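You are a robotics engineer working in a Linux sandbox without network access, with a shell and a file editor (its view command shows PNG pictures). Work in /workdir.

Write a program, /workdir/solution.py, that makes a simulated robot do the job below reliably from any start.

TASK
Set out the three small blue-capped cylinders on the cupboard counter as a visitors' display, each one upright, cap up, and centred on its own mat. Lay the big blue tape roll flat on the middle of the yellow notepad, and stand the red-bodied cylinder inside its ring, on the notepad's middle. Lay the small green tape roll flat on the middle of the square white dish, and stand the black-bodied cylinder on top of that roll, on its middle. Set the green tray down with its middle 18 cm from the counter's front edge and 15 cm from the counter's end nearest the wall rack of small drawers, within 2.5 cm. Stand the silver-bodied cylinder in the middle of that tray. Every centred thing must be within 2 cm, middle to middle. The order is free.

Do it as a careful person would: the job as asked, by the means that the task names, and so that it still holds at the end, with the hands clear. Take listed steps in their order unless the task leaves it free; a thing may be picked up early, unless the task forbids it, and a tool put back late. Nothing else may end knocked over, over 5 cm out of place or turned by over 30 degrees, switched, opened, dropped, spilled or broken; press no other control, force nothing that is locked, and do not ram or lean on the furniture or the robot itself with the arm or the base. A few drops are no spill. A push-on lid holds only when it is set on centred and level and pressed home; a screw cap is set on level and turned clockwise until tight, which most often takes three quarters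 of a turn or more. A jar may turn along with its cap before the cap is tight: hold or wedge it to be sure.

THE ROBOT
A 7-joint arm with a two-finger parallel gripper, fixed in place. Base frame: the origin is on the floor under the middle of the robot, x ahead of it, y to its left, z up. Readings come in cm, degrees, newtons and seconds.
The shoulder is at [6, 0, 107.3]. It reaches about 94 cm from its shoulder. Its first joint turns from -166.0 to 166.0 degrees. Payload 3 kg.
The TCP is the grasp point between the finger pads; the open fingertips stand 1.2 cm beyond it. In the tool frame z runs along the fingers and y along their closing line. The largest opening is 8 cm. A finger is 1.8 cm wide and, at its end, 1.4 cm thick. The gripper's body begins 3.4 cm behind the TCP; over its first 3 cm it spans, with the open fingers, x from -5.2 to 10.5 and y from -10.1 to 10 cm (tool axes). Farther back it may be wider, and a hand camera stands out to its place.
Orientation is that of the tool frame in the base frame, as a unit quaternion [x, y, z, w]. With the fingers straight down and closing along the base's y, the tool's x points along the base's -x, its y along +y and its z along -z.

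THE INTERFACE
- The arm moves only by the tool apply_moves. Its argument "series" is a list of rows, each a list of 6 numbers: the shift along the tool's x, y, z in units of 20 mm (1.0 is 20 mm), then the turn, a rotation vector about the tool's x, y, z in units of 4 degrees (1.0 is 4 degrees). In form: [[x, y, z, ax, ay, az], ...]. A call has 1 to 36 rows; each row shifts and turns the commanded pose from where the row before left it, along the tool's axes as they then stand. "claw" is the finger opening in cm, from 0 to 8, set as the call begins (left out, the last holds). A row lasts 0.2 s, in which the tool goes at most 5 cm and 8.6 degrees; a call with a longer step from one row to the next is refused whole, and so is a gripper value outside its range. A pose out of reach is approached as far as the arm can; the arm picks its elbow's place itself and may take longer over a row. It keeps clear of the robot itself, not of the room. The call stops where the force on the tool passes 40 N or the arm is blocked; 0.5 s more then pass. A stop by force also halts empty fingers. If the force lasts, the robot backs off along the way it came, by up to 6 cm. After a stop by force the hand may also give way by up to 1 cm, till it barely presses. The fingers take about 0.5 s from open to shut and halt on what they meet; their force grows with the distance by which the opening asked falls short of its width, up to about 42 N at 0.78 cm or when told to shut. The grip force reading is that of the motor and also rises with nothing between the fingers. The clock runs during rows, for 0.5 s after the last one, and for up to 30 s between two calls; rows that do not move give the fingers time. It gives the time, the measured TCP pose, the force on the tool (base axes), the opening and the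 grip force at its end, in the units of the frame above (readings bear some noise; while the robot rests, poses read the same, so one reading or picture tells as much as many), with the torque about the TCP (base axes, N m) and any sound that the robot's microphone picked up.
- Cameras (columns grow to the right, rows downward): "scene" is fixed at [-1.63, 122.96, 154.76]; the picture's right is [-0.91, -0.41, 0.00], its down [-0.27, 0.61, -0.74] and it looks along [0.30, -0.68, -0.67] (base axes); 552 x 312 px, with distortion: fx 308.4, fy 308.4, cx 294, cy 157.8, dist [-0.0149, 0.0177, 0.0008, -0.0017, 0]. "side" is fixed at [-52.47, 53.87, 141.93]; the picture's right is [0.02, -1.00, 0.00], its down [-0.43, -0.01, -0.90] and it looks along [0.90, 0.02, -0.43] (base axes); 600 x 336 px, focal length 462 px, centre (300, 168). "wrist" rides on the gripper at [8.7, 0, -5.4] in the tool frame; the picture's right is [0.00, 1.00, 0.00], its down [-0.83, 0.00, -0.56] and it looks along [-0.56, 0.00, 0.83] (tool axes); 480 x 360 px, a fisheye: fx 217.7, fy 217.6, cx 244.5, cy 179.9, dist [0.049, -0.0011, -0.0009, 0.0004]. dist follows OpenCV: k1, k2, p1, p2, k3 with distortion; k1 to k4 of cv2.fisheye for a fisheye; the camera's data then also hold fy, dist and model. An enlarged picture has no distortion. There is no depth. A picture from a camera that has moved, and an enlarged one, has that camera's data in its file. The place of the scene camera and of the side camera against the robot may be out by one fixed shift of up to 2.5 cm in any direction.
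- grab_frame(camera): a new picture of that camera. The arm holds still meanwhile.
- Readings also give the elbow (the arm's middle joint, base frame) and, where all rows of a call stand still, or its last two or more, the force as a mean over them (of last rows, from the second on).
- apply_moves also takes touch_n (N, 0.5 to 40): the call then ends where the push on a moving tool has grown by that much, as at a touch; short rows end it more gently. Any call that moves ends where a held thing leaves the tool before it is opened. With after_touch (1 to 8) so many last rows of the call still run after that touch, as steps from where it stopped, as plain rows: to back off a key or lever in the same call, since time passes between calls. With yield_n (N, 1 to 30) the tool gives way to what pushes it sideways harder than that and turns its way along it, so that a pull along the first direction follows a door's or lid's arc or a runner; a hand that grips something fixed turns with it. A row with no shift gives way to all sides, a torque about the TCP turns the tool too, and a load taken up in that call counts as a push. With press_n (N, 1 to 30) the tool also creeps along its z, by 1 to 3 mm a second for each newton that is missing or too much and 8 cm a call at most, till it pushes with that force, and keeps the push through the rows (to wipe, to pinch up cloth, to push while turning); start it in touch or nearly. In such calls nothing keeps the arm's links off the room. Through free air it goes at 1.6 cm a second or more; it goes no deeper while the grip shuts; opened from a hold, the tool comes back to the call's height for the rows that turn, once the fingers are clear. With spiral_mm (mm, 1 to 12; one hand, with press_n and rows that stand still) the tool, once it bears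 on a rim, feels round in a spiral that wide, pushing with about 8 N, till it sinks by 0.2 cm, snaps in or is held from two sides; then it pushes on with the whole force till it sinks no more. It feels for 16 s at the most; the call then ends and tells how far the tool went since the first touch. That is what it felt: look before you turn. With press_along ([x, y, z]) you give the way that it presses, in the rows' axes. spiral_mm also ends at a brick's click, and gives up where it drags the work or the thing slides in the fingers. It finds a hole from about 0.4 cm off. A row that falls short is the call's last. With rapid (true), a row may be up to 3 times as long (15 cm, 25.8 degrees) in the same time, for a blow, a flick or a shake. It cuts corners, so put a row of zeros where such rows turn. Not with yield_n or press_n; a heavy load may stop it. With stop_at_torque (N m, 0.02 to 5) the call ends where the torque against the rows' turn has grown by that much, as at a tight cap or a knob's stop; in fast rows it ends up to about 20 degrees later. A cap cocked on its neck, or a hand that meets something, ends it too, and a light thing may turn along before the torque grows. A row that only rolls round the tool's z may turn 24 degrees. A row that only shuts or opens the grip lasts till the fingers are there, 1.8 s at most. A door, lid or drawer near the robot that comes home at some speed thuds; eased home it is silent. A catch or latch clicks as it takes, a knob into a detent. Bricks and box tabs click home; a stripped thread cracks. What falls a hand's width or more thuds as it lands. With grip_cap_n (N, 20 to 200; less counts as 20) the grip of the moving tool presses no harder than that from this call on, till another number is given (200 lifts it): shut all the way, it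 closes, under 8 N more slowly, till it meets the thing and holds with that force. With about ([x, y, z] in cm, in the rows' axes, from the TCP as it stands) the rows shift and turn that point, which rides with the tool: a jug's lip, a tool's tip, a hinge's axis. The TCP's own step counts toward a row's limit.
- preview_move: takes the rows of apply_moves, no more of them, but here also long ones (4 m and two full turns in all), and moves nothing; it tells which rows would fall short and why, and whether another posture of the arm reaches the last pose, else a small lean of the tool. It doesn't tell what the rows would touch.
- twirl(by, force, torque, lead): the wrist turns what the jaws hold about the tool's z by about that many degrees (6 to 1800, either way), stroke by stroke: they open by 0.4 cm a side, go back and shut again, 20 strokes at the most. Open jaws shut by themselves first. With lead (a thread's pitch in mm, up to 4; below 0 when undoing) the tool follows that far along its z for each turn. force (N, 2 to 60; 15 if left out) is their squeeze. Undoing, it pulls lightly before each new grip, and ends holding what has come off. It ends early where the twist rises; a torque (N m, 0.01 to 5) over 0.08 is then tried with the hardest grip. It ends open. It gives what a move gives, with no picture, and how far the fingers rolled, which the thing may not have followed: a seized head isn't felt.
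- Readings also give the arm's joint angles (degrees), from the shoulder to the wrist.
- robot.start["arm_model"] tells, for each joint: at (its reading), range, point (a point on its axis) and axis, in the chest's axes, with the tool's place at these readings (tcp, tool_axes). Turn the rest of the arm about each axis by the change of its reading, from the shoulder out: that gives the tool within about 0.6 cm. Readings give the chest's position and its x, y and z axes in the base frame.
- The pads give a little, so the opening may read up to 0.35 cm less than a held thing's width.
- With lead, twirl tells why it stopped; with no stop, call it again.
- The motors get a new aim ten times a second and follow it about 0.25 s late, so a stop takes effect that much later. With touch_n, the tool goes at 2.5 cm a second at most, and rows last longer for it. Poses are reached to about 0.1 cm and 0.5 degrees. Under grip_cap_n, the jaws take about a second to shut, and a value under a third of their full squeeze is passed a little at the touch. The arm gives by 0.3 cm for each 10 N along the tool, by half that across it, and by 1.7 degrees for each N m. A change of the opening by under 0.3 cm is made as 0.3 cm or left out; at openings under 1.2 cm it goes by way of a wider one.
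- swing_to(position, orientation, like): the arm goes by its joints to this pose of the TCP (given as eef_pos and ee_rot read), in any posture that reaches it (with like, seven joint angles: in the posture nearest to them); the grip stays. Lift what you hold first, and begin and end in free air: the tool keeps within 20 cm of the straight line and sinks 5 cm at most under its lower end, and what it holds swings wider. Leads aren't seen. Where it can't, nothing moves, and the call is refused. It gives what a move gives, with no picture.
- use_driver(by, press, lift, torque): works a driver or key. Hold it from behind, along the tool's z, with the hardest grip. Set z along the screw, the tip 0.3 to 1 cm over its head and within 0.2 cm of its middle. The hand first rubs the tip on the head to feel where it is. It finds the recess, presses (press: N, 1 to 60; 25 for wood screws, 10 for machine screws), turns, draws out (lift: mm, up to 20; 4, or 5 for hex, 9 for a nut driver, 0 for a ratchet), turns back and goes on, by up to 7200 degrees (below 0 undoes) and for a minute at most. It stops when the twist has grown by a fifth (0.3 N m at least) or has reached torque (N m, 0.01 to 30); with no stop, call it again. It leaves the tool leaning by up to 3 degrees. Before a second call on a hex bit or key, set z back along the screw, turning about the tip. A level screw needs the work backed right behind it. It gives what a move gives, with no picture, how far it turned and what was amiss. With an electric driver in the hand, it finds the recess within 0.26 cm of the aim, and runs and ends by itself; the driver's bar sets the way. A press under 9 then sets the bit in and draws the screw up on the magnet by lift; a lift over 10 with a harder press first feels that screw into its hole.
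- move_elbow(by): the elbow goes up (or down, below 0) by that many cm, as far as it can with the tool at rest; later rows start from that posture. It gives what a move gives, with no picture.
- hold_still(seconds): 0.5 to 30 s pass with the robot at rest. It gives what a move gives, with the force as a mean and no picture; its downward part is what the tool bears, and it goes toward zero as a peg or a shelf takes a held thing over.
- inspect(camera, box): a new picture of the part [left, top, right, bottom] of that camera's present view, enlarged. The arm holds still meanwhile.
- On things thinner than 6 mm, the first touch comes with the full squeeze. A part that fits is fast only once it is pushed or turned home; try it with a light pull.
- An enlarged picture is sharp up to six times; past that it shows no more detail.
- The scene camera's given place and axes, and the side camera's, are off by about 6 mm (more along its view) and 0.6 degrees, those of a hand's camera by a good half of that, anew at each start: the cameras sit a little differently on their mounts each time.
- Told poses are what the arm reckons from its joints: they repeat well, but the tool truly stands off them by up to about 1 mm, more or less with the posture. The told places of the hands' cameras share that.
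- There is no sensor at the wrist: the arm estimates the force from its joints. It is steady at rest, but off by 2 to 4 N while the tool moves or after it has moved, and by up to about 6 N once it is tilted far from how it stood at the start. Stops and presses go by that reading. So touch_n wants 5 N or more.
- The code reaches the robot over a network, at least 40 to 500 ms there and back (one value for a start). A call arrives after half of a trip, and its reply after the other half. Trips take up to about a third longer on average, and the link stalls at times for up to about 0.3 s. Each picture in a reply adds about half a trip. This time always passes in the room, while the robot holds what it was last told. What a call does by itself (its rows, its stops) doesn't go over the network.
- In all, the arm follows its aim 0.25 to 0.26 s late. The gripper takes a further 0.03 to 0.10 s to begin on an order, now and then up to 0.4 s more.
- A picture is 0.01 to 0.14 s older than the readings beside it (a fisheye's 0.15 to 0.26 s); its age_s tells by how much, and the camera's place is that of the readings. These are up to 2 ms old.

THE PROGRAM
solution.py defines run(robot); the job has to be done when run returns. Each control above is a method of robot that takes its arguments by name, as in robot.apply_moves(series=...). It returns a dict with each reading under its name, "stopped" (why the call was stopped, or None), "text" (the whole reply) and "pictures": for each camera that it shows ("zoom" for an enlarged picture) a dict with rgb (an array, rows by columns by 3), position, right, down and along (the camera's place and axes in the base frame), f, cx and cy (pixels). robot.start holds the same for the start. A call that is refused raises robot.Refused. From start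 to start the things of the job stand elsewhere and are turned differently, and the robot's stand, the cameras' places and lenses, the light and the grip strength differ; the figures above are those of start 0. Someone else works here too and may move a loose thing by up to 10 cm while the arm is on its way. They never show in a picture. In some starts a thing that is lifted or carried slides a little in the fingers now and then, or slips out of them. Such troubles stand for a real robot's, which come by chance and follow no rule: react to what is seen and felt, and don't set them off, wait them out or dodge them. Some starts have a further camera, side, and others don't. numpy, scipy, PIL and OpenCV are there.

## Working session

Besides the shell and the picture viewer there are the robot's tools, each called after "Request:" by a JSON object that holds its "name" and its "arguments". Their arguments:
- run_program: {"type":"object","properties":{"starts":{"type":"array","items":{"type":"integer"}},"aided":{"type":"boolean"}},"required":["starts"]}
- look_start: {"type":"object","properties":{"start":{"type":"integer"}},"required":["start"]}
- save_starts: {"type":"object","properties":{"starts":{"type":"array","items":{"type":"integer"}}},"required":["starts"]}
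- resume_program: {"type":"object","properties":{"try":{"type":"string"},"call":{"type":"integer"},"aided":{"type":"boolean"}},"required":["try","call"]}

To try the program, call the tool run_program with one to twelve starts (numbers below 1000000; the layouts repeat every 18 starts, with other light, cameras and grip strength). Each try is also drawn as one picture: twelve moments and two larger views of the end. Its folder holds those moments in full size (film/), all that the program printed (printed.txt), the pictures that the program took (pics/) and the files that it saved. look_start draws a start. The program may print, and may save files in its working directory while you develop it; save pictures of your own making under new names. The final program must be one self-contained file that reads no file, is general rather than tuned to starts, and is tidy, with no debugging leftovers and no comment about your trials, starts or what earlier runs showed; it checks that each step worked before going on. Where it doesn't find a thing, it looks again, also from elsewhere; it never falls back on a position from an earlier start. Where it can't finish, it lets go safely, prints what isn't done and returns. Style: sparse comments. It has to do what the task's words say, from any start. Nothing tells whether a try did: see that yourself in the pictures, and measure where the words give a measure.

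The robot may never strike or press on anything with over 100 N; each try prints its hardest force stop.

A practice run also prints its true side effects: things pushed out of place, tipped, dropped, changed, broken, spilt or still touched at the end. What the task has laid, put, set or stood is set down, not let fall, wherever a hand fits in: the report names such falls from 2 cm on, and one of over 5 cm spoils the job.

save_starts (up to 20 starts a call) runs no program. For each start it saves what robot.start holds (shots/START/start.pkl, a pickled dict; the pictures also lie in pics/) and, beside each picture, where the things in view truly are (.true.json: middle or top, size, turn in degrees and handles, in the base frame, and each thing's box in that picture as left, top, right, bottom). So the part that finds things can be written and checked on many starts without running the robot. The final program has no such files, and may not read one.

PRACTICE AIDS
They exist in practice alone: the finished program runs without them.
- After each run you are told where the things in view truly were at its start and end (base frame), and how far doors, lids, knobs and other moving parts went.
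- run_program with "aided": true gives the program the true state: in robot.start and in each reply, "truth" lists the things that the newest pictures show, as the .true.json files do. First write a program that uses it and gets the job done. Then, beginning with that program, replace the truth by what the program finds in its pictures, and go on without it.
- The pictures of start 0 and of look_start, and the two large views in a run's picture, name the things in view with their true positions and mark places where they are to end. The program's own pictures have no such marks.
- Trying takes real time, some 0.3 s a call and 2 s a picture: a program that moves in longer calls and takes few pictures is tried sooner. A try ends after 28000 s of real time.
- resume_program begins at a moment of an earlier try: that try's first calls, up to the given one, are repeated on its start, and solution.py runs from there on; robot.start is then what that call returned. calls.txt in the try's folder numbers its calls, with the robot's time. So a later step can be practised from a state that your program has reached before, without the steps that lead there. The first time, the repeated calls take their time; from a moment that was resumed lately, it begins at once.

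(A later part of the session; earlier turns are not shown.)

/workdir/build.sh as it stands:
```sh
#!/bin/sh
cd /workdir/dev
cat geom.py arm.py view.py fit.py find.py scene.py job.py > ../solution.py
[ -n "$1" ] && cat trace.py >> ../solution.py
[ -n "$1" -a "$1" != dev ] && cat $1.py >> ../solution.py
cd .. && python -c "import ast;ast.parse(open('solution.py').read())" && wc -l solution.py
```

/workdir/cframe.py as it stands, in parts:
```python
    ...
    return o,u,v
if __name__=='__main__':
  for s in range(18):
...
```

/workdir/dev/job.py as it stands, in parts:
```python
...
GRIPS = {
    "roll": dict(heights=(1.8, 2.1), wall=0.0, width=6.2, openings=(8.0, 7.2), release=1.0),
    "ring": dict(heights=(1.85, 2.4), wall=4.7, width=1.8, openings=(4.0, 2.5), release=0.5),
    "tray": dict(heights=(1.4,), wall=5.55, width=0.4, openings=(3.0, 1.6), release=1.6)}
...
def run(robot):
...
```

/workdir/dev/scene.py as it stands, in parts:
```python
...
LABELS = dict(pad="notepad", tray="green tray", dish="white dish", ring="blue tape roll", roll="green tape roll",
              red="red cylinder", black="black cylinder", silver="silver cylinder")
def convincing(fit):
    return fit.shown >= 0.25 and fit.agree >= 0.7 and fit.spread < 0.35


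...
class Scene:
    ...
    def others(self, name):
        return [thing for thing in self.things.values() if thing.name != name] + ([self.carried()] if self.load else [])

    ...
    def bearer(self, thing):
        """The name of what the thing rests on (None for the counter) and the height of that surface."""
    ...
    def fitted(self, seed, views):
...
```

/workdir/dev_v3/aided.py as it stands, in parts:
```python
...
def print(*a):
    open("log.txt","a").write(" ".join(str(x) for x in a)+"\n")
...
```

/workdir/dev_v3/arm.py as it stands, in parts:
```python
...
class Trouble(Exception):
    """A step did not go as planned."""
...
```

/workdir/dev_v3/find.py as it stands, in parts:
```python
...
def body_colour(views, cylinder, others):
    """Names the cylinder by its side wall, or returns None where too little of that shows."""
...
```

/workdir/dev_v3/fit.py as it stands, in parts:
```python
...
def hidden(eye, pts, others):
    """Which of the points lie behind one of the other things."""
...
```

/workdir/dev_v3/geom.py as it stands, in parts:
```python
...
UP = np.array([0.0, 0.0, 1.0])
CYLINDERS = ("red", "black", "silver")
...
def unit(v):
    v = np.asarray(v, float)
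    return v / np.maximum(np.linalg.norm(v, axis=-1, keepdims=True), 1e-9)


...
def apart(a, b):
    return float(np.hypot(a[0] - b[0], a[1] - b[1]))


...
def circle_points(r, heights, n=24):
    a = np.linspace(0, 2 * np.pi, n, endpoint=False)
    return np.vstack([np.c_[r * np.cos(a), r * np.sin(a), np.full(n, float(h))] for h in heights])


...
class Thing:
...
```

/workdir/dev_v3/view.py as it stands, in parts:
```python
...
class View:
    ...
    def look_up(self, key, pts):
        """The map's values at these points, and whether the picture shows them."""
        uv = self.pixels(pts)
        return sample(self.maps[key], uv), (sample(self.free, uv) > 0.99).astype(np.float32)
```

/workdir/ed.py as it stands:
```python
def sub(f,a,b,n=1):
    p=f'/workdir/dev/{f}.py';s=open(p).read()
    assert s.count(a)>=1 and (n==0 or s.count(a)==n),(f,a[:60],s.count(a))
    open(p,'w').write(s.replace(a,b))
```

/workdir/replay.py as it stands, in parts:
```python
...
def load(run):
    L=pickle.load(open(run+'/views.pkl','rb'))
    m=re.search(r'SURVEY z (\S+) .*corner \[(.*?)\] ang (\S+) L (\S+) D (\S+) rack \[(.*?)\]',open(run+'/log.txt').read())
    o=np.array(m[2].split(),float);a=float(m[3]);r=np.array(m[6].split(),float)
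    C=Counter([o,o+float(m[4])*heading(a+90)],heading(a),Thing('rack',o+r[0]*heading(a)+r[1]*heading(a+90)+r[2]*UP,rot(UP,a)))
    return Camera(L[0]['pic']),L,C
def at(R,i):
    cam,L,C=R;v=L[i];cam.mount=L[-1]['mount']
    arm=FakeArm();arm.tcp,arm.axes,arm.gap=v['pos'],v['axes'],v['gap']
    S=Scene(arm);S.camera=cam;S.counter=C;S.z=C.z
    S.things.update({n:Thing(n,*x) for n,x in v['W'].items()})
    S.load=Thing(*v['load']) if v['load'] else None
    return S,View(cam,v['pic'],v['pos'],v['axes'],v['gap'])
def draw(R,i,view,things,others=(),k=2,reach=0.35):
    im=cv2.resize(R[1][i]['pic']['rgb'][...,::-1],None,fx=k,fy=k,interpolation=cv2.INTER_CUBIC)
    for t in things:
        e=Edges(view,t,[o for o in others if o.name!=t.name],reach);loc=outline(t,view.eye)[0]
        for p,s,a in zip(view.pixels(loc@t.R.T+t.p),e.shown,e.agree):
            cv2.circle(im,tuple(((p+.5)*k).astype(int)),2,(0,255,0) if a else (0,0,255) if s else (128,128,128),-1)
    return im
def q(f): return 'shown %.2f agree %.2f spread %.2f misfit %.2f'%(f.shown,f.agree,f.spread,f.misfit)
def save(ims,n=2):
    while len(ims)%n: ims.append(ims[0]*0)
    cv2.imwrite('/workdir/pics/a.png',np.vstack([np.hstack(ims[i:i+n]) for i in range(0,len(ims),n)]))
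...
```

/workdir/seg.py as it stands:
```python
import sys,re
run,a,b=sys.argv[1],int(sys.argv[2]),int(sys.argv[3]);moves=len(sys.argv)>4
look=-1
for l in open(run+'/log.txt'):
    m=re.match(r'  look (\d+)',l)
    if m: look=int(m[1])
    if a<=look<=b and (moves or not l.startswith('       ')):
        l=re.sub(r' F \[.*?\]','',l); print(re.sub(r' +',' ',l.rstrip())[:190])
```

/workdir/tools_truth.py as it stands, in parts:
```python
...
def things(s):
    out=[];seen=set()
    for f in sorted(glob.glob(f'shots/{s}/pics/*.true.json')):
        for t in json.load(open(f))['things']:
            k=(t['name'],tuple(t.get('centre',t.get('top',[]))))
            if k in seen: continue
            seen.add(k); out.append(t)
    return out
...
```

View /workdir/pics/a.png

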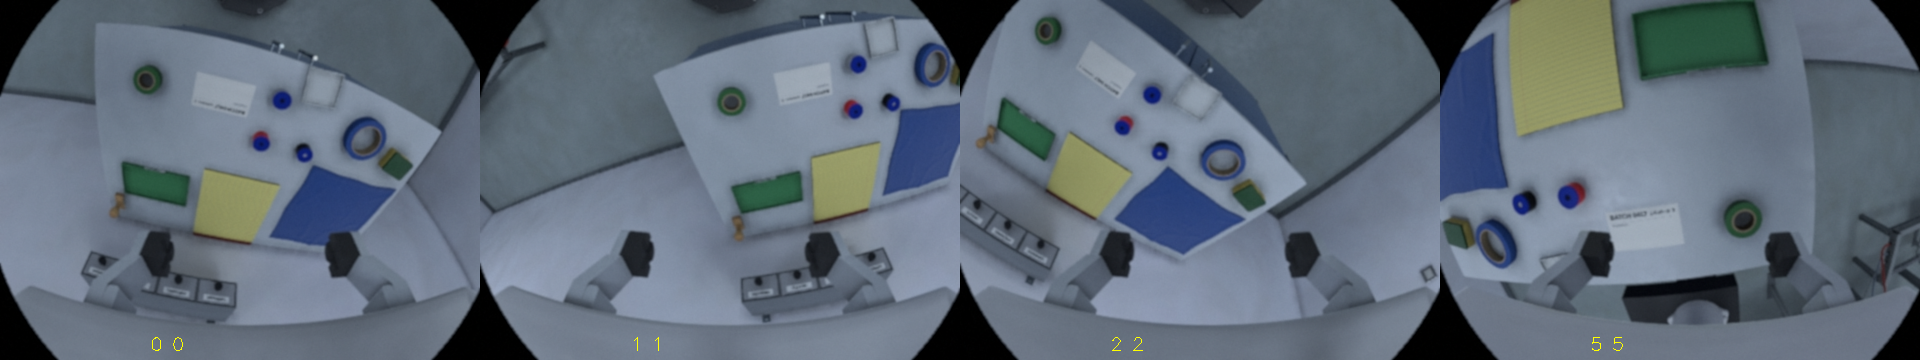

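```bash
cd /workdir && cat > t_col.py <<'E'
from replay import *
from multiprocessing import Pool
def raw(views, cylinder, others):
    out = np.tile(circle_points(1.0, (0,)), (3, 1))
    pts = (1.98 * out + np.repeat([0.6, 1.1, 1.6], 24)[:, None] * UP) @ cylinder.R.T + cylinder.p
    red, light, weight = [], [], []
    for view in views:
        way = view.eye - pts
        facing = (unit(way) * (out @ cylinder.R.T)).sum(1)
        clarity = facing * 100 / np.linalg.norm(way, axis=1)
        value, seen = view.look_up("red", pts)
        seen = seen * (clarity > 0.8) * ~hidden(view.eye, pts, others) * (view.look_up("blue", pts)[0] < 0.7)
        red.append(value);light.append(view.look_up("light", pts)[0]);weight.append(seen * clarity ** 2)
    if np.count_nonzero(weight) < 6: return None
    return np.average(red, weights=weight), np.average(light, weights=weight), np.sum(weight), np.max(weight)**.5
def one(run):
    try: R=load(run)
    except Exception as e: return []
    out=[]
    for i in range(len(R[1])):
        S,v=at(R,i)
        if i<7: S=at(R,8)[0]
        for n in CYLINDERS:
            if n in S.things and n not in R[1][i].get('askew',()) and apart(S.things[n].p,v.eye)<45:
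                f=S.fitted(S.things[n],[v])
                if convincing(f):
                    r=raw([v],f,S.others(n))
                    if r:
                        true={'black':'silver','silver':'black'}.get(n,n) if run.endswith('021_start302') else n
                        out.append((run,i,true,S.bearer(f)[0],*r))
    return out
if __name__=='__main__':
    runs=sorted(glob.glob('runs/01[136]_*')+glob.glob('runs/021_*')+glob.glob('runs/020_*'))
    with Pool(8) as p: rows=sum(p.map(one,runs),[])
    pickle.dump(rows,open('col.pkl','wb'))
    for n in CYLINDERS:
        for lo,hi in ((0,1.2),(1.2,1.6),(1.6,2.2),(2.2,3),(3,9)):
            a=np.array([r[4:] for r in rows if r[2]==n and lo<=r[7]<hi])
            if len(a): print(n,lo,hi,len(a),'red',np.percentile(a[:,0],[0,2,50,98,100]),'light',np.percentile(a[:,1],[0,2,50,98,100]),'w',np.median(a[:,2]).round())
E
nproc; time python t_col.py
```

```text
2
red 0 1.2 115 red [0.46 0.68 1.   1.   1.  ] light [-0.78 -0.71 -0.58 -0.44 -0.26] w 14.0
red 1.2 1.6 132 red [0.29 0.5  1.   1.   1.  ] light [-1.05 -1.02 -0.69 -0.32 -0.28] w 25.0
red 1.6 2.2 59 red [0.34 0.37 0.98 1.   1.  ] light [-1.09 -1.07 -0.81 -0.39 -0.38] w 49.0
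red 2.2 3 216 red [0.77 0.95 1.   1.   1.  ] light [-1.19 -0.94 -0.74 -0.55 -0.45] w 99.0
red 3 9 178 red [0.93 0.97 1.   1.   1.  ] light [-1.11 -0.95 -0.66 -0.54 -0.5 ] w 189.0
black 0 1.2 100 red [0. 0. 0. 0. 0.] light [-1.52 -1.51 -1.21 -0.82 -0.77] w 14.0
black 1.2 1.6 67 red [0. 0. 0. 0. 0.] light [-1.7  -1.66 -1.47 -0.83 -0.74] w 26.0
black 1.6 2.2 39 red [0. 0. 0. 0. 0.] light [-1.72 -1.64 -1.19 -0.89 -0.88] w 61.0
black 2.2 3 191 red [0. 0. 0. 0. 0.] light [-1.99 -1.81 -1.61 -1.05 -1.02] w 92.0
black 3 9 357 red [0. 0. 0. 0. 0.] light [-1.84 -1.78 -1.61 -1.33 -1.16] w 182.0
silver 0 1.2 86 red [0. 0. 0. 0. 0.] light [-0.87 -0.83 -0.29 -0.19 -0.14] w 11.0
silver 1.2 1.6 41 red [0. 0. 0. 0. 0.] light [-0.87 -0.61 -0.41 -0.23 -0.21] w 24.0
silver 1.6 2.2 38 red [0. 0. 0. 0. 0.] light [-0.83 -0.72 -0.39 -0.16 -0.15] w 53.0
silver 2.2 3 199 red [0. 0. 0. 0. 0.] light [-0.85 -0.81 -0.34 -0.25 -0.2 ] w 100.0
silver 3 9 165 red [0. 0. 0. 0. 0.] light [-0.64 -0.59 -0.33 -0.18 -0.14] w 240.0
real	0m48.256s
user	1m33.082s
sys	0m1.138s
```

```bash
cd /workdir && python - <<'E'
from ed import sub
sub('find','''def body_colour(views, cylinder, others):
    """Names the cylinder by its side wall, or returns None where too little of that shows."""
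''','''def body_colour(views, cylinder, others, sure=False):
    """Names the cylinder by its side wall, or returns None where too little of that shows.
    To be sure, it has to show from near by and leave no doubt."""
''')
sub('find','''(clarity > 0.8)''','''(clarity > (2.0 if sure else 0.8))''')
sub('find','''    return "red" if red > 0.4 else''','''    if sure and red < 0.7 and (red > 0.1 or -1.15 < light < -0.7):
        return None
    return "red" if red > 0.4 else''')
sub('scene','''                        self.things[name] = fit
                    continue
''','''                        self.things[name] = fit
                    if name in CYLINDERS:
                        self.confirm(fit, view)
                    continue
''')
sub('scene','''    def sightings(self, name, views''','''    def confirm(self, cylinder, view):
        """Swaps the names of two cylinders if a close look shows that they were mixed up."""
        colour = body_colour([view], cylinder, self.others(cylinder.name), sure=True)
        if colour in (None, cylinder.name):
            return
        other = {colour: cylinder.name, cylinder.name: colour}
        for known in (self.things, self.last_seen):
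            for thing in [known.pop(name) for name in other if name in known]:
                known[other[thing.name]] = Thing(other[thing.name], thing.p, thing.R)
        self.askew = {other.get(name, name) for name in self.askew}
        if self.load and self.load.name == colour:
            self.load.name = cylinder.name
        raise Trouble(f"the {LABELS[colour]} had been taken for the {LABELS[cylinder.name]}")

    def sightings(self, name, views''')
sub('job','''        if load and self.arm.gap < max(GRIPS[load.name]["width"] - 1.5, 0.07):''','''        if load and ("left the tool" in str(stopped) or self.arm.gap < max(GRIPS[load.name]["width"] - 1.5, 0.07)):''')
E
cat > t_col2.py <<'E'
from replay import *
from multiprocessing import Pool
def one(run):
    try: R=load(run)
    except Exception as e: return []
    out=[];L=R[1]
    for i in range(7,len(L)):
        S,v=at(R,i);S.askew=set(L[i].get('askew',()))
        for n in CYLINDERS:
            if n in S.things and apart(S.things[n].p,v.eye)<32:
                f=S.fitted(S.things[n],[v])
                c=body_colour([v],f,S.others(n),True) if convincing(f) else 'nofit'
                true={'black':'silver','silver':'black'}.get(n,n) if run.endswith('021_start302') else n
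                nxt=[k for k in (1,2) if i+k<len(L) and L[i+k]['load'] and L[i+k]['load'][0]==n and not L[i]['load']]
                out.append((run,i,true,c,n in S.askew,nxt[0] if nxt else 0))
    return out
if __name__=='__main__':
    runs=sorted(glob.glob('runs/01[13689]_*')+glob.glob('runs/02[01]_*'))
    with Pool(2) as p: rows=sum(p.map(one,runs),[])
    from collections import Counter as C
    for k,v in sorted(C((r[4],r[5],r[2],str(r[3])) for r in rows).items()): print(k,v)
    print([r for r in rows if r[3] not in (None,'nofit',r[2])])
E
time python t_col2.py
```

```text
(False, 0, 'black', 'None') 119
(False, 0, 'black', 'black') 638
(False, 0, 'black', 'nofit') 476
(False, 0, 'red', 'None') 271
(False, 0, 'red', 'nofit') 575
(False, 0, 'red', 'red') 491
(False, 0, 'silver', 'None') 213
(False, 0, 'silver', 'black') 1
(False, 0, 'silver', 'nofit') 586
(False, 0, 'silver', 'silver') 478
(False, 1, 'black', 'black') 51
(False, 1, 'red', 'None') 37
(False, 1, 'red', 'red') 10
(False, 1, 'silver', 'silver') 40
(False, 2, 'black', 'None') 18
(False, 2, 'black', 'black') 33
(False, 2, 'red', 'None') 46
(False, 2, 'red', 'red') 1
(False, 2, 'silver', 'None') 6
(False, 2, 'silver', 'silver') 34
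(True, 0, 'black', 'None') 2
(True, 0, 'black', 'black') 3
(True, 0, 'black', 'nofit') 42
(True, 0, 'silver', 'nofit') 2
(True, 1, 'black', 'None') 1
(True, 1, 'black', 'black') 1
(True, 1, 'black', 'nofit') 14
(True, 1, 'black', 'silver') 1
(True, 1, 'red', 'None') 1
(True, 1, 'silver', 'None') 2
(True, 1, 'silver', 'nofit') 5
(True, 1, 'silver', 'silver') 3
(True, 2, 'black', 'None') 1
(True, 2, 'black', 'black') 3
(True, 2, 'black', 'nofit') 13
(True, 2, 'red', 'red') 1
(True, 2, 'silver', 'None') 2
(True, 2, 'silver', 'nofit') 5
(True, 2, 'silver', 'silver') 3
[('runs/018_start119', 94, 'silver', 'black', False, 0), ('runs/020_start118', 194, 'black', 'silver', True, 1)]
real	1m2.265s
user	1m59.626s
sys	0m1.511s
```

```bash
cd /workdir && cat > t_v.py <<'E'
from replay import *
ims=[]
for run,i,n in (('runs/018_start119',94,'silver'),('runs/020_start118',194,'black')):
    R=load(run);S,v=at(R,i);S.askew=set(R[1][i].get('askew',()))
    f=S.fitted(S.things[n],[v]);print(f.p,f.axis,q(f));ims.append(draw(R,i,v,[f],S.others(n),k=1.5))
save(ims)
E
python t_v.py; python seg.py runs/018_start119 92 95 | head -30
```

```text
[21.4  45.21 89.55] [0. 0. 1.] shown 0.27 agree 1.00 spread 0.13 misfit 0.25
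[12.54 56.4  91.32] [-0.25  0.97  0.03] shown 1.00 agree 1.00 spread 0.07 misfit 0.61
 look 92 t 615.1
 load True black [-0.23 0.03 2.23] axis [ 0.01 0. -1. ]
DROP black [ 6.55 53.48 4.33]
PRINT Trying again: test drop of black.
 look 93 t 623.5
 fit black [ 3.93 55.36 0.3 ] -> [ 3.93 55.36 2.2 ] shown 1.00 agree 0.00 spread 5.00 misfit 3.00
 search black False
 look 94 t 628.0
 look 95 t 632.8
```

View /workdir/pics/a.png

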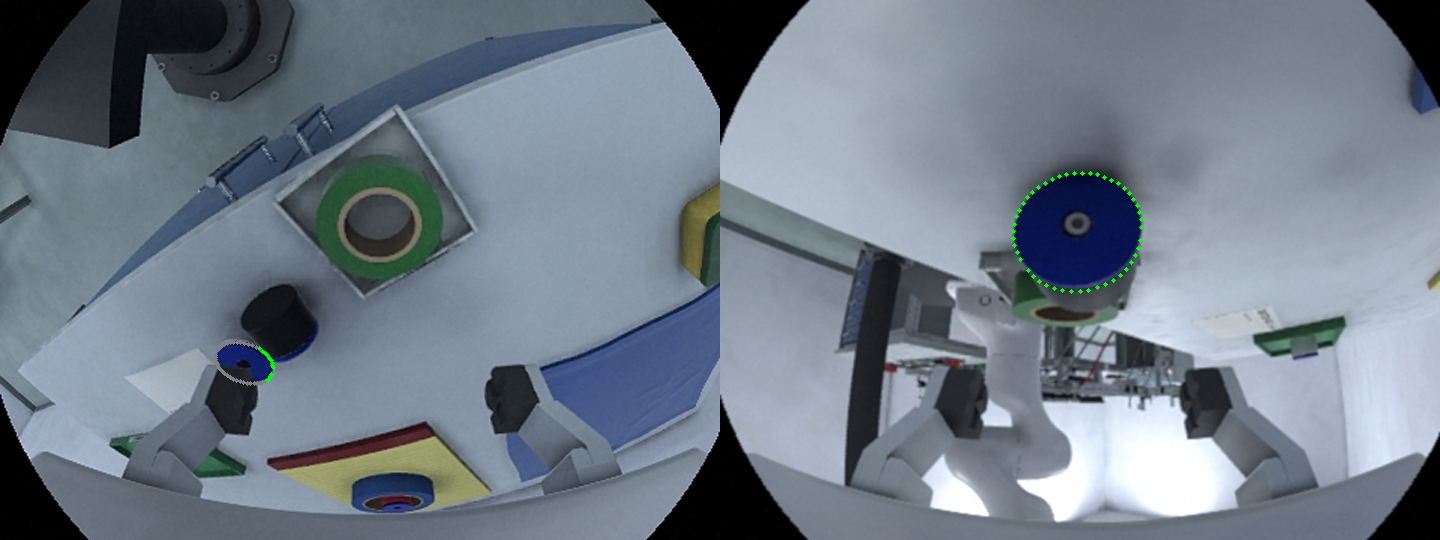

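```bash
cd /workdir && python - <<'E'
from ed import sub
sub('scene','''                    if name in CYLINDERS:
                        self.confirm(fit, view)
''','''                    if name in CYLINDERS and not self.askew and not set(self.missing) & set(CYLINDERS):
                        self.confirm(fit, view)
''')
sub('scene','''        self.askew = {other.get(name, name) for name in self.askew}
''','')
E
./build.sh dev
```

```text
1697 solution.py
```

Request:
{"name": "run_program", "arguments": {"starts": [302,309,310,311,312,313,314,315]}}

```text
start 302: the program ran to its end; ended at 654 s after 432 calls; force stops 0; side effects: none; picture: runs/022_start302/film.png
truly, at the start (base frame, cm): masking tape middle [44.6, 40.7, 90.7], turned 82.0 degrees; notepad middle [80.0, 15.0, 89.9], turned -90.0 degrees; finished large-bore cylinder middle [53.0, 16.0, 90.7], turned 180.0 degrees; insulating tape middle [44.6, -11.6, 90.4], turned 117.0 degrees; weighing dish top [37.1, 24.9, 89.8], turned -81.0 degrees; finished small-bore cylinder middle [53.0, 27.0, 90.7], turned -180.0 degrees; finished goods tray middle [74.6, -8.9, 90.2], turned -90.0 degrees; cupboard counter top [55.0, 20.0, 89.5], turned -180.0 degrees; finished large-bore cylinder middle [42.0, 17.0, 90.7], turned -180.0 degrees; finished goods tray top [74.6, -8.9, 89.8], turned -90.0 degrees; cylinder cap middle [42.0, 17.0, 92.0], turned 180.0 degrees; batch card middle [45.0, 5.0, 89.7], its own corners [[41.2, 11.3, 89.5], [41.2, -1.3, 89.5], [48.8, -1.3, 89.5], [48.8, 11.3, 89.5]], 100% lying open; cylinder cap middle [53.0, 16.0, 92.0], turned 180.0 degrees; weighing dish middle [37.1, 24.9, 90.0], turned -81.0 degrees; cylinder cap middle [53.0, 27.0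, 92.0], turned 180.0 degrees
truly, at the end (base frame, cm): masking tape middle [44.6, 40.7, 90.7], turned 82.0 degrees; notepad middle [80.0, 15.0, 89.9], turned -90.0 degrees; finished large-bore cylinder middle [53.3, 15.3, 90.7], turned 178.0 degrees; insulating tape middle [37.1, 25.0, 90.7], turned 112.0 degrees; weighing dish top [37.2, 24.9, 89.8], turned -82.0 degrees; finished small-bore cylinder middle [37.1, 25.0, 92.9], turned 174.0 degrees; finished goods tray middle [51.6, -11.3, 90.2], turned -89.0 degrees; cupboard counter top [55.0, 20.0, 89.5], turned -180.0 degrees; finished large-bore cylinder middle [51.7, -11.6, 91.0], turned -175.0 degrees; finished goods tray top [51.6, -11.3, 89.8], turned -89.0 degrees; cylinder cap middle [51.7, -11.6, 92.3], turned -175.0 degrees; large piston middle [51.7, -11.6, 91.3], turned 125.0 degrees; batch card middle [45.0, 5.0, 89.7], its own corners [[41.2, 11.3, 89.5], [41.2, -1.3, 89.5], [48.8, -1.3, 89.5], [48.8, 11.4, 89.5]], 100% lying open; cylinder cap middle [53.3, 15.3, 92.0], turned 178.0 degrees; cylinder cap middle [37.1, 25.0, 94.2], turned 174.0 degrees; weighing dish middle [37.2, 24.9, 90.0], turned -82.0 degrees
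truly, parts that move: bolts drawer slides from 0 (shut) to 105 (open) mm: 0 at the start, 0 to 0 on the way, 0 at the end; rework drawer slides from 0 (shut) to 105 (open) mm: 0 at the start, 0 to 0 on the way, 0 at the end; pistons drawer slides from 0 (shut) to 105 (open) mm: 0 at the start, 0 to 0 on the way, 0 at the end; springs drawer slides from 0 (shut) to 105 (open) mm: 0 at the start, 0 to 0 on the way, 0 at the end
Trying again: the green tray slipped out of the fingers.
Trying again: there is no room to set the red cylinder down.
Trying again: there is no room to set the red cylinder down.
Trying again: there is no room to set the red cylinder down.
Trying again: there is no room to set the red cylinder down.
Trying again: there is no room to set the red cylinder down.
Trying again: there is no room to set the red cylinder down.
Trying again: there is no room to set the red cylinder down.
Trying again: there is no room to set the red cylinder down.
Trying again: there is no room to set the red cylinder down.
Trying again: there is no room to set the red cylinder down.
Trying again: there is no room to set the red cylinder down.
Trying again: there is no room to set the red cylinder down.
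Not in place: red cylinder, blue tape roll.

start 309: the program ran to its end; ended at 322 s after 195 calls; force stops 0; side effects: none; picture: runs/022_start309/film.png
truly, at the start (base frame, cm): masking tape middle [49.6, 35.7, 90.7], turned -88.0 degrees; notepad middle [77.6, 13.2, 89.9], turned -87.0 degrees; finished large-bore cylinder middle [53.0, 11.0, 90.7], turned 180.0 degrees; insulating tape middle [58.4, -5.5, 90.4], turned -87.0 degrees; weighing dish top [37.0, 29.9, 89.8], turned -101.0 degrees; finished small-bore cylinder middle [53.0, 22.0, 90.7], turned 180.0 degrees; finished goods tray middle [71.2, -16.0, 90.2], turned -90.0 degrees; cupboard counter top [55.0, 15.0, 89.5], turned 180.0 degrees; finished large-bore cylinder middle [42.0, 12.0, 90.7], turned 180.0 degrees; finished goods tray top [71.2, -16.0, 89.8], turned -90.0 degrees; cylinder cap middle [42.0, 12.0, 92.0], turned 180.0 degrees; cylinder cap middle [53.0, 11.0, 92.0], turned 180.0 degrees; batch card middle [45.0, 0.0, 89.7], its own corners [[41.2, 6.3, 89.5], [41.2, -6.4, 89.5], [48.8, -6.4, 89.5], [48.8, 6.3, 89.5]], 100% lying open; cylinder cap middle [53.0, 22.0, 92.0], turned 180.0 degrees; weighing dish middle [37.0, 29.9, 90.0], turned -101.0 degrees
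truly, at the end (base frame, cm): masking tape middle [77.6, 14.3, 91.5], turned -117.0 degrees; notepad middle [77.6, 13.2, 89.9], turned -87.0 degrees; finished large-bore cylinder middle [77.8, 13.2, 91.5], turned -2.0 degrees; insulating tape middle [37.0, 29.9, 90.7], turned -97.0 degrees; weighing dish top [37.1, 29.9, 89.8], turned -101.0 degrees; finished small-bore cylinder middle [37.1, 29.9, 92.9], turned 180.0 degrees; finished goods tray middle [51.4, -16.6, 90.2], turned -90.0 degrees; cupboard counter top [55.0, 15.0, 89.5], turned 180.0 degrees; finished large-bore cylinder middle [51.5, -16.8, 91.0], turned -174.0 degrees; finished goods tray top [51.4, -16.6, 89.8], turned -90.0 degrees; cylinder cap middle [51.5, -16.8, 92.3], turned -174.0 degrees; large piston middle [51.5, -16.8, 91.3], turned 126.0 degrees; batch card middle [45.0, 0.0, 89.7], its own corners [[41.2, 6.3, 89.5], [41.2, -6.4, 89.5], [48.8, -6.4, 89.5], [48.8, 6.3, 89.5]], 100% lying open; bolts drawer middle [87.2, -10.7, 114.1], slid to 0.0 (shut 0.0, open 10.5); pistons drawer middle [87.2, -1.3, 114.1], slid to 0.0 (shut 0.0, open 10.5); rework drawer middle [87.1, -20.1, 114.1], slid to 0.0 (shut 0.0, open 10.5)
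truly, parts that move: bolts drawer slides from 0 (shut) to 105 (open) mm: 0 at the start, 0 to 0 on the way, 0 at the end; rework drawer slides from 0 (shut) to 105 (open) mm: 0 at the start, 0 to 0 on the way, 0 at the end; pistons drawer slides from 0 (shut) to 105 (open) mm: 0 at the start, 0 to 0 on the way, 0 at the end; springs drawer slides from 0 (shut) to 105 (open) mm: 0 at the start, 0 to 0 on the way, 0 at the end
The display is set out.

start 310: the program ran to its end; ended at 337 s after 213 calls; force stops 0; side effects: none; picture: runs/022_start310/film.png
truly, at the start (base frame, cm): masking tape middle [45.4, 41.1, 90.7], turned -10.0 degrees; notepad middle [78.6, 16.1, 89.9], turned -84.0 degrees; finished large-bore cylinder middle [53.0, 16.0, 90.7], turned 180.0 degrees; insulating tape middle [37.1, 4.1, 90.4], turned 5.0 degrees; weighing dish top [36.9, 25.4, 89.8], turned 100.0 degrees; finished small-bore cylinder middle [53.0, 27.0, 90.7], turned -180.0 degrees; finished goods tray middle [72.2, -9.8, 90.2], turned -90.0 degrees; cupboard counter top [55.0, 20.0, 89.5], turned -180.0 degrees; finished large-bore cylinder middle [42.0, 17.0, 90.7], turned -180.0 degrees; finished goods tray top [72.2, -9.8, 89.8], turned -90.0 degrees; batch card middle [45.0, 5.0, 89.7], its own corners [[41.2, 11.3, 89.5], [41.2, -1.3, 89.5], [48.8, -1.3, 89.5], [48.8, 11.3, 89.5]], 100% lying open; cylinder cap middle [42.0, 17.0, 92.0], turned 180.0 degrees; cylinder cap middle [53.0, 16.0, 92.0], turned 180.0 degrees
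truly, at the end (base frame, cm): masking tape middle [78.4, 17.1, 91.5], turned -14.0 degrees; notepad middle [78.6, 16.1, 89.9], turned -84.0 degrees; finished large-bore cylinder middle [78.7, 16.2, 91.5], turned -7.0 degrees; insulating tape middle [37.0, 25.4, 90.7], turned 12.0 degrees; weighing dish top [37.0, 25.4, 89.8], turned 100.0 degrees; finished small-bore cylinder middle [36.9, 25.3, 92.9], turned -179.0 degrees; finished goods tray middle [51.6, -11.6, 90.2], turned -90.0 degrees; cupboard counter top [55.0, 20.0, 89.5], turned -180.0 degrees; finished large-bore cylinder middle [51.5, -12.0, 91.0], turned -174.0 degrees; finished goods tray top [51.6, -11.6, 89.8], turned -90.0 degrees; cylinder cap middle [51.5, -12.0, 92.3], turned -174.0 degrees; large piston middle [51.5, -12.0, 91.3], turned 126.0 degrees; batch card middle [45.0, 5.0, 89.7], its own corners [[41.2, 11.3, 89.5], [41.2, -1.3, 89.5], [48.8, -1.3, 89.5], [48.8, 11.3, 89.5]], 100% lying open; cylinder cap middle [36.9, 25.3, 94.2], turned -179.0 degrees; weighing dish middle [37.0, 25.4, 90.0], turned 100.0 degrees; bolts drawer middle [87.2, -5.7, 114.1], slid to 0.0 (shut 0.0, open 10.5)
truly, parts that move: bolts drawer slides from 0 (shut) to 105 (open) mm: 0 at the start, 0 to 0 on the way, 0 at the end; rework drawer slides from 0 (shut) to 105 (open) mm: 0 at the start, 0 to 0 on the way, 0 at the end; pistons drawer slides from 0 (shut) to 105 (open) mm: 0 at the start, 0 to 0 on the way, 0 at the end; springs drawer slides from 0 (shut) to 105 (open) mm: 0 at the start, 0 to 0 on the way, 0 at the end
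Trying again: the green tape roll slipped out of the fingers.
The display is set out.

start 311: the program ran to its end; ended at 411 s after 236 calls; force stops 0; side effects: none; picture: runs/022_start311/film.png
truly, at the start (base frame, cm): masking tape middle [7.8, 65.8, 90.7], turned -135.0 degrees; notepad middle [49.5, 70.7, 89.9], turned -45.0 degrees; finished large-bore cylinder middle [29.7, 52.3, 90.7], turned -135.0 degrees; insulating tape middle [52.7, 33.9, 90.4], turned -7.0 degrees; weighing dish top [15.3, 53.8, 89.8], turned -178.0 degrees; finished small-bore cylinder middle [21.9, 60.1, 90.7], turned -135.0 degrees; finished goods tray middle [60.8, 48.1, 90.2], turned -45.0 degrees; cupboard counter top [28.3, 56.6, 89.5], turned -135.0 degrees; finished large-bore cylinder middle [21.2, 45.3, 90.7], turned -135.0 degrees; finished goods tray top [60.8, 48.1, 89.8], turned -45.0 degrees; weighing dish middle [15.3, 53.8, 90.0], turned -178.0 degrees; sponge middle [-1.4, 76.4, 91.1]; cylinder cap middle [21.2, 45.3, 92.0], turned -135.0 degrees; cylinder cap middle [21.9, 60.1, 92.0], turned -135.0 degrees
truly, at the end (base frame, cm): masking tape middle [48.7, 71.1, 91.5], turned -150.0 degrees; notepad middle [49.5, 70.7, 89.9], turned -45.0 degrees; finished large-bore cylinder middle [49.6, 70.8, 91.5], turned 38.0 degrees; insulating tape middle [15.3, 53.8, 90.7], turned -28.0 degrees; weighing dish top [15.3, 53.9, 89.8], turned -178.0 degrees; finished small-bore cylinder middle [15.5, 53.8, 92.9], turned -160.0 degrees; finished goods tray middle [48.2, 31.5, 90.2], turned -45.0 degrees; cupboard counter top [28.3, 56.6, 89.5], turned -135.0 degrees; finished large-bore cylinder middle [48.3, 31.3, 91.0], turned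 -139.0 degrees; finished goods tray top [48.2, 31.5, 89.8], turned -45.0 degrees; cylinder cap middle [48.3, 31.3, 92.3], turned -139.0 degrees; large piston middle [48.3, 31.4, 91.3], turned 161.0 degrees; batch card middle [31.8, 38.9, 89.7], its own corners [[24.7, 40.7, 89.5], [33.6, 31.7, 89.5], [39.0, 37.1, 89.5], [30.0, 46.1, 89.5]], 100% lying open; cylinder cap middle [15.5, 53.8, 94.2], turned -160.0 degrees; weighing dish middle [15.3, 53.9, 90.0], turned -178.0 degrees
truly, parts that move: bolts drawer slides from 0 (shut) to 105 (open) mm: 0 at the start, 0 to 0 on the way, 0 at the end; rework drawer slides from 0 (shut) to 105 (open) mm: 0 at the start, 0 to 0 on the way, 0 at the end; pistons drawer slides from 0 (shut) to 105 (open) mm: 0 at the start, 0 to 0 on the way, 0 at the end; springs drawer slides from 0 (shut) to 105 (open) mm: 0 at the start, 0 to 0 on the way, 0 at the end
Trying again: the green tray slipped out of the fingers.
Trying again: the blue tape roll slipped out of the fingers.
The display is set out.

start 312: the program ran to its end; ended at 639 s after 407 calls; force stops 0; side effects: none; picture: runs/022_start312/film.png
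truly, at the start (base frame, cm): masking tape middle [40.4, 46.7, 90.7], turned 175.0 degrees; notepad middle [75.0, 20.0, 89.9], turned -90.0 degrees; finished large-bore cylinder middle [48.0, 21.0, 90.7], turned 180.0 degrees; insulating tape middle [39.9, -6.5, 90.4], turned -74.0 degrees; weighing dish top [33.8, 33.7, 89.8], turned 96.0 degrees; finished small-bore cylinder middle [48.0, 32.0, 90.7], turned -180.0 degrees; finished goods tray middle [65.1, -2.8, 90.2], turned -90.0 degrees; cupboard counter top [50.0, 25.0, 89.5], turned -180.0 degrees; finished large-bore cylinder middle [37.0, 22.0, 90.7], turned -180.0 degrees; finished goods tray top [65.1, -2.8, 89.8], turned -90.0 degrees; batch card middle [40.0, 10.0, 89.7], its own corners [[36.2, 16.3, 89.5], [36.2, 3.7, 89.5], [43.8, 3.7, 89.5], [43.8, 16.3, 89.5]], 100% lying open; cylinder cap middle [48.0, 21.0, 92.0], turned 180.0 degrees; bolts drawer middle [82.2, -0.7, 114.1], slid to 0.0 (shut 0.0, open 10.5); cylinder cap middle [37.0, 22.0, 92.0], turned 180.0 degrees; rework drawer middle [82.2, -10.1, 114.1], slid to 0.0 (shut 0.0, open 10.5); large piston middle [37.0, 22.0, 91.0], turned 120.0 degrees
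truly, at the end (base frame, cm): masking tape middle [74.5, 21.1, 91.5], turned 153.0 degrees; notepad middle [75.0, 20.0, 89.9], turned -90.0 degrees; finished large-bore cylinder middle [75.0, 20.0, 91.5], turned -23.0 degrees; insulating tape middle [33.8, 33.8, 90.7], turned -15.0 degrees; weighing dish top [33.8, 33.8, 89.8], turned 96.0 degrees; finished small-bore cylinder middle [33.6, 33.6, 92.9], turned 178.0 degrees; finished goods tray middle [46.6, -6.5, 90.2], turned -90.0 degrees; cupboard counter top [50.0, 25.0, 89.5], turned -180.0 degrees; finished large-bore cylinder middle [46.4, -6.7, 91.0], turned 180.0 degrees; finished goods tray top [46.6, -6.5, 89.8], turned -90.0 degrees; cylinder cap middle [46.4, -6.7, 92.3], turned 180.0 degrees; large piston middle [46.4, -6.7, 91.3], turned 120.0 degrees; batch card middle [40.0, 10.0, 89.7], its own corners [[36.2, 16.3, 89.5], [36.2, 3.7, 89.5], [43.8, 3.7, 89.5], [43.8, 16.3, 89.5]], 100% lying open; bolts drawer middle [82.2, -0.7, 114.1], slid to 0.0 (shut 0.0, open 10.5); rework drawer middle [82.2, -10.1, 114.1], slid to 0.0 (shut 0.0, open 10.5); pistons drawer middle [82.2, 8.7, 114.1], slid to 0.0 (shut 0.0, open 10.5)
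truly, parts that move: bolts drawer slides from 0 (shut) to 105 (open) mm: 0 at the start, 0 to 0 on the way, 0 at the end; rework drawer slides from 0 (shut) to 105 (open) mm: 0 at the start, 0 to 0 on the way, 0 at the end; pistons drawer slides from 0 (shut) to 105 (open) mm: 0 at the start, 0 to 0 on the way, 0 at the end; springs drawer slides from 0 (shut) to 105 (open) mm: 0 at the start, 0 to 0 on the way, 0 at the end
Trying again: there is no room to set the red cylinder down.
Trying again: there is no room to set the red cylinder down.
Trying again: there is no room to set the red cylinder down.
Trying again: there is no room to set the red cylinder down.
Trying again: the red cylinder slipped out of the fingers.
Trying again: there is no room to set the red cylinder down.
Trying again: there is no room to set the red cylinder down.
Trying again: the red cylinder slipped out of the fingers.
Trying again: there is no room to set the red cylinder down.
Trying again: there is no room to set the red cylinder down.
The display is set out.

start 313: the program ran to its end; ended at 358 s after 217 calls; force stops 0; side effects: none; picture: runs/022_start313/film.png
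truly, at the start (base frame, cm): masking tape middle [1.3, 59.5, 90.7], turned 130.0 degrees; notepad middle [45.9, 67.2, 89.9], turned -45.0 degrees; finished large-bore cylinder middle [26.2, 48.8, 90.7], turned -135.0 degrees; insulating tape middle [42.3, 37.9, 90.4], turned -116.0 degrees; weighing dish top [10.6, 46.7, 89.8], turned 113.0 degrees; finished small-bore cylinder middle [18.4, 56.6, 90.7], turned -135.0 degrees; finished goods tray middle [57.1, 42.0, 90.2], turned -45.0 degrees; cupboard counter top [24.7, 53.0, 89.5], turned -135.0 degrees; finished large-bore cylinder middle [17.7, 41.7, 90.7], turned -135.0 degrees; finished goods tray top [57.1, 42.0, 89.8], turned -45.0 degrees; weighing dish middle [10.6, 46.7, 90.0], turned 113.0 degrees; sponge middle [-5.0, 72.8, 91.1]; cylinder cap middle [17.7, 41.7, 92.0], turned -135.0 degrees; cylinder cap middle [18.4, 56.6, 92.0], turned -135.0 degrees; cylinder cap middle [26.2, 48.8, 92.0], turned -135.0 degrees
truly, at the end (base frame, cm): masking tape middle [45.0, 67.8, 91.5], turned 98.0 degrees; notepad middle [45.9, 67.2, 89.9], turned -45.0 degrees; finished large-bore cylinder middle [45.9, 67.3, 91.5], turned 21.0 degrees; insulating tape middle [10.6, 46.7, 90.7], turned -109.0 degrees; weighing dish top [10.6, 46.7, 89.8], turned 113.0 degrees; finished small-bore cylinder middle [10.6, 46.7, 92.9], turned -143.0 degrees; finished goods tray middle [44.7, 28.0, 90.2], turned -45.0 degrees; cupboard counter top [24.7, 53.0, 89.5], turned -135.0 degrees; finished large-bore cylinder middle [45.0, 27.7, 91.0], turned -129.0 degrees; finished goods tray top [44.7, 28.0, 89.8], turned -45.0 degrees; cylinder cap middle [45.0, 27.7, 92.3], turned -129.0 degrees; large piston middle [45.0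, 27.7, 91.3], turned 171.0 degrees; batch card middle [28.3, 35.4, 89.7], its own corners [[21.1, 37.2, 89.5], [30.1, 28.2, 89.5], [35.4, 33.6, 89.5], [26.5, 42.5, 89.5]], 100% lying open; cylinder cap middle [10.6, 46.7, 94.2], turned -143.0 degrees; weighing dish middle [10.6, 46.7, 90.0], turned 113.0 degrees; bolts drawer middle [65.6, 57.6, 114.1], slid to 0.0 (shut 0.0, open 10.5)
truly, parts that move: rework drawer slides from 0 (shut) to 105 (open) mm: 0 at the start, 0 to 0 on the way, 0 at the end; bolts drawer slides from 0 (shut) to 105 (open) mm: 0 at the start, 0 to 0 on the way, 0 at the end; pistons drawer slides from 0 (shut) to 105 (open) mm: 0 at the start, 0 to 0 on the way, 0 at the end; springs drawer slides from 0 (shut) to 105 (open) mm: 0 at the start, 0 to 0 on the way, 0 at the end
The display is set out.

start 314: the program ran to its end; ended at 404 s after 210 calls; force stops 0; side effects: none; picture: runs/022_start314/film.png
truly, at the start (base frame, cm): masking tape middle [7.8, 63.8, 90.7], turned -42.0 degrees; notepad middle [46.9, 71.4, 89.9], turned 142.0 degrees; finished large-bore cylinder middle [29.7, 52.3, 90.7], turned -135.0 degrees; insulating tape middle [47.8, 40.0, 90.4], turned 153.0 degrees; weighing dish top [13.0, 50.3, 89.8], turned 16.0 degrees; finished small-bore cylinder middle [21.9, 60.1, 90.7], turned -135.0 degrees; finished goods tray middle [59.2, 46.9, 90.2], turned -45.0 degrees; cupboard counter top [28.3, 56.6, 89.5], turned -135.0 degrees; finished large-bore cylinder middle [21.2, 45.3, 90.7], turned -135.0 degrees; finished goods tray top [59.2, 46.9, 89.8], turned -45.0 degrees; weighing dish middle [13.0, 50.3, 90.0], turned 16.0 degrees; cylinder cap middle [21.2, 45.3,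 92.0], turned -135.0 degrees; cylinder cap middle [21.9, 60.1, 92.0], turned -135.0 degrees; cylinder cap middle [29.7, 52.3, 92.0], turned -135.0 degrees; batch card middle [31.8, 38.9, 89.7], its own corners [[24.6, 40.7, 89.5], [33.6, 31.7, 89.5], [39.0, 37.1, 89.5], [30.0, 46.1, 89.5]], 100% lying open; sponge middle [-1.4, 76.4, 91.1]
truly, at the end (base frame, cm): masking tape middle [45.9, 71.7, 91.5], turned -41.0 degrees; notepad middle [46.9, 71.4, 89.9], turned 142.0 degrees; finished large-bore cylinder middle [46.9, 71.4, 91.5], turned 40.0 degrees; insulating tape middle [13.0, 50.4, 90.7], turned 147.0 degrees; weighing dish top [13.0, 50.5, 89.8], turned 16.0 degrees; finished small-bore cylinder middle [12.9, 50.4, 92.9], turned -143.0 degrees; finished goods tray middle [48.1, 31.6, 90.2], turned -45.0 degrees; cupboard counter top [28.3, 56.6, 89.5], turned -135.0 degrees; finished large-bore cylinder middle [48.3, 31.4, 91.0], turned -140.0 degrees; finished goods tray top [48.1, 31.6, 89.8], turned -45.0 degrees; cylinder cap middle [48.3, 31.4, 92.3], turned -140.0 degrees; large piston middle [48.3, 31.4, 91.3], turned 160.0 degrees; batch card middle [31.8, 38.9, 89.7], its own corners [[24.6, 40.7, 89.5], [33.6, 31.7, 89.5], [39.0, 37.1, 89.5], [30.0, 46.1, 89.5]], 100% lying open; cylinder cap middle [12.9, 50.4, 94.2], turned -143.0 degrees; weighing dish middle [13.0, 50.5, 90.0], turned 16.0 degrees
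truly, parts that move: bolts drawer slides from 0 (shut) to 105 (open) mm: 0 at the start, 0 to 0 on the way, 0 at the end; rework drawer slides from 0 (shut) to 105 (open) mm: 0 at the start, 0 to 0 on the way, 0 at the end; pistons drawer slides from 0 (shut) to 105 (open) mm: 0 at the start, 0 to 0 on the way, 0 at the end; springs drawer slides from 0 (shut) to 105 (open) mm: 0 at the start, 0 to 0 on the way, 0 at the end
The display is set out.

start 315: the program ran to its end; ended at 372 s after 227 calls; force stops 0; side effects: none; picture: runs/022_start315/film.png
truly, at the start (base frame, cm): masking tape middle [36.6, 39.1, 90.7], turned 78.0 degrees; notepad middle [66.7, 15.2, 89.9], turned -88.0 degrees; finished large-bore cylinder middle [48.0, 16.0, 90.7], turned 180.0 degrees; insulating tape middle [52.1, -16.0, 90.4], turned 121.0 degrees; weighing dish top [32.6, 26.1, 89.8], turned -73.0 degrees; finished small-bore cylinder middle [48.0, 27.0, 90.7], turned -180.0 degrees; finished goods tray middle [68.6, -10.2, 90.2], turned -90.0 degrees; cupboard counter top [50.0, 20.0, 89.5], turned -180.0 degrees; finished large-bore cylinder middle [37.0, 17.0, 90.7], turned -180.0 degrees; finished goods tray top [68.6, -10.2, 89.8], turned -90.0 degrees; rework drawer middle [82.2, -15.1, 114.1], slid to 0.0 (shut 0.0, open 10.5); batch card middle [40.0, 5.0, 89.7], its own corners [[36.2, 11.3, 89.5], [36.2, -1.3, 89.5], [43.8, -1.3, 89.5], [43.8, 11.3, 89.5]], 100% lying open; bolts drawer middle [82.2, -5.7, 114.1], slid to 0.0 (shut 0.0, open 10.5); rubber stamp middle [80.0, -21.0, 93.3], turned -180.0 degrees; pistons drawer middle [82.2, 3.7, 114.1], slid to 0.0 (shut 0.0, open 10.5); cylinder cap middle [48.0, 16.0, 92.0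], turned 180.0 degrees
truly, at the end (base frame, cm): masking tape middle [66.9, 14.0, 91.5], turned 99.0 degrees; notepad middle [66.7, 15.2, 89.9], turned -87.0 degrees; finished large-bore cylinder middle [67.1, 15.1, 91.5], turned 174.0 degrees; insulating tape middle [32.7, 26.1, 90.7], turned 133.0 degrees; weighing dish top [32.6, 26.1, 89.8], turned -73.0 degrees; finished small-bore cylinder middle [32.7, 26.1, 92.9], turned 177.0 degrees; finished goods tray middle [46.5, -11.6, 90.2], turned -90.0 degrees; cupboard counter top [50.0, 20.0, 89.5], turned -180.0 degrees; finished large-bore cylinder middle [46.4, -11.8, 91.0], turned -180.0 degrees; finished goods tray top [46.5, -11.6, 89.8], turned -90.0 degrees; cylinder cap middle [46.4, -11.8, 92.3], turned -180.0 degrees; large piston middle [46.4, -11.8, 91.3], turned 120.0 degrees; batch card middle [40.0, 5.0, 89.7], its own corners [[36.2, 11.3, 89.5], [36.2, -1.3, 89.5], [43.8, -1.3, 89.5], [43.8, 11.3, 89.5]], 100% lying open; bolts drawer middle [82.2, -5.7, 114.1], slid to 0.0 (shut 0.0, open 10.5); rework drawer middle [82.2, -15.1, 114.1], slid to 0.0 (shut 0.0, open 10.5); cylinder cap middle [67.1, 15.1, 92.8], turned 174.0 degrees
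truly, parts that move: rework drawer slides from 0 (shut) to 105 (open) mm: 0 at the start, 0 to 0 on the way, 0 at the end; bolts drawer slides from 0 (shut) to 105 (open) mm: 0 at the start, 0 to 0 on the way, 0 at the end; pistons drawer slides from 0 (shut) to 105 (open) mm: 0 at the start, 0 to 0 on the way, 0 at the end; springs drawer slides from 0 (shut) to 105 (open) mm: 0 at the start, 0 to 0 on the way, 0 at the end
Trying again: the green tape roll slipped out of the fingers.
Trying again: the green tray slipped out of the fingers.
The display is set out.
```

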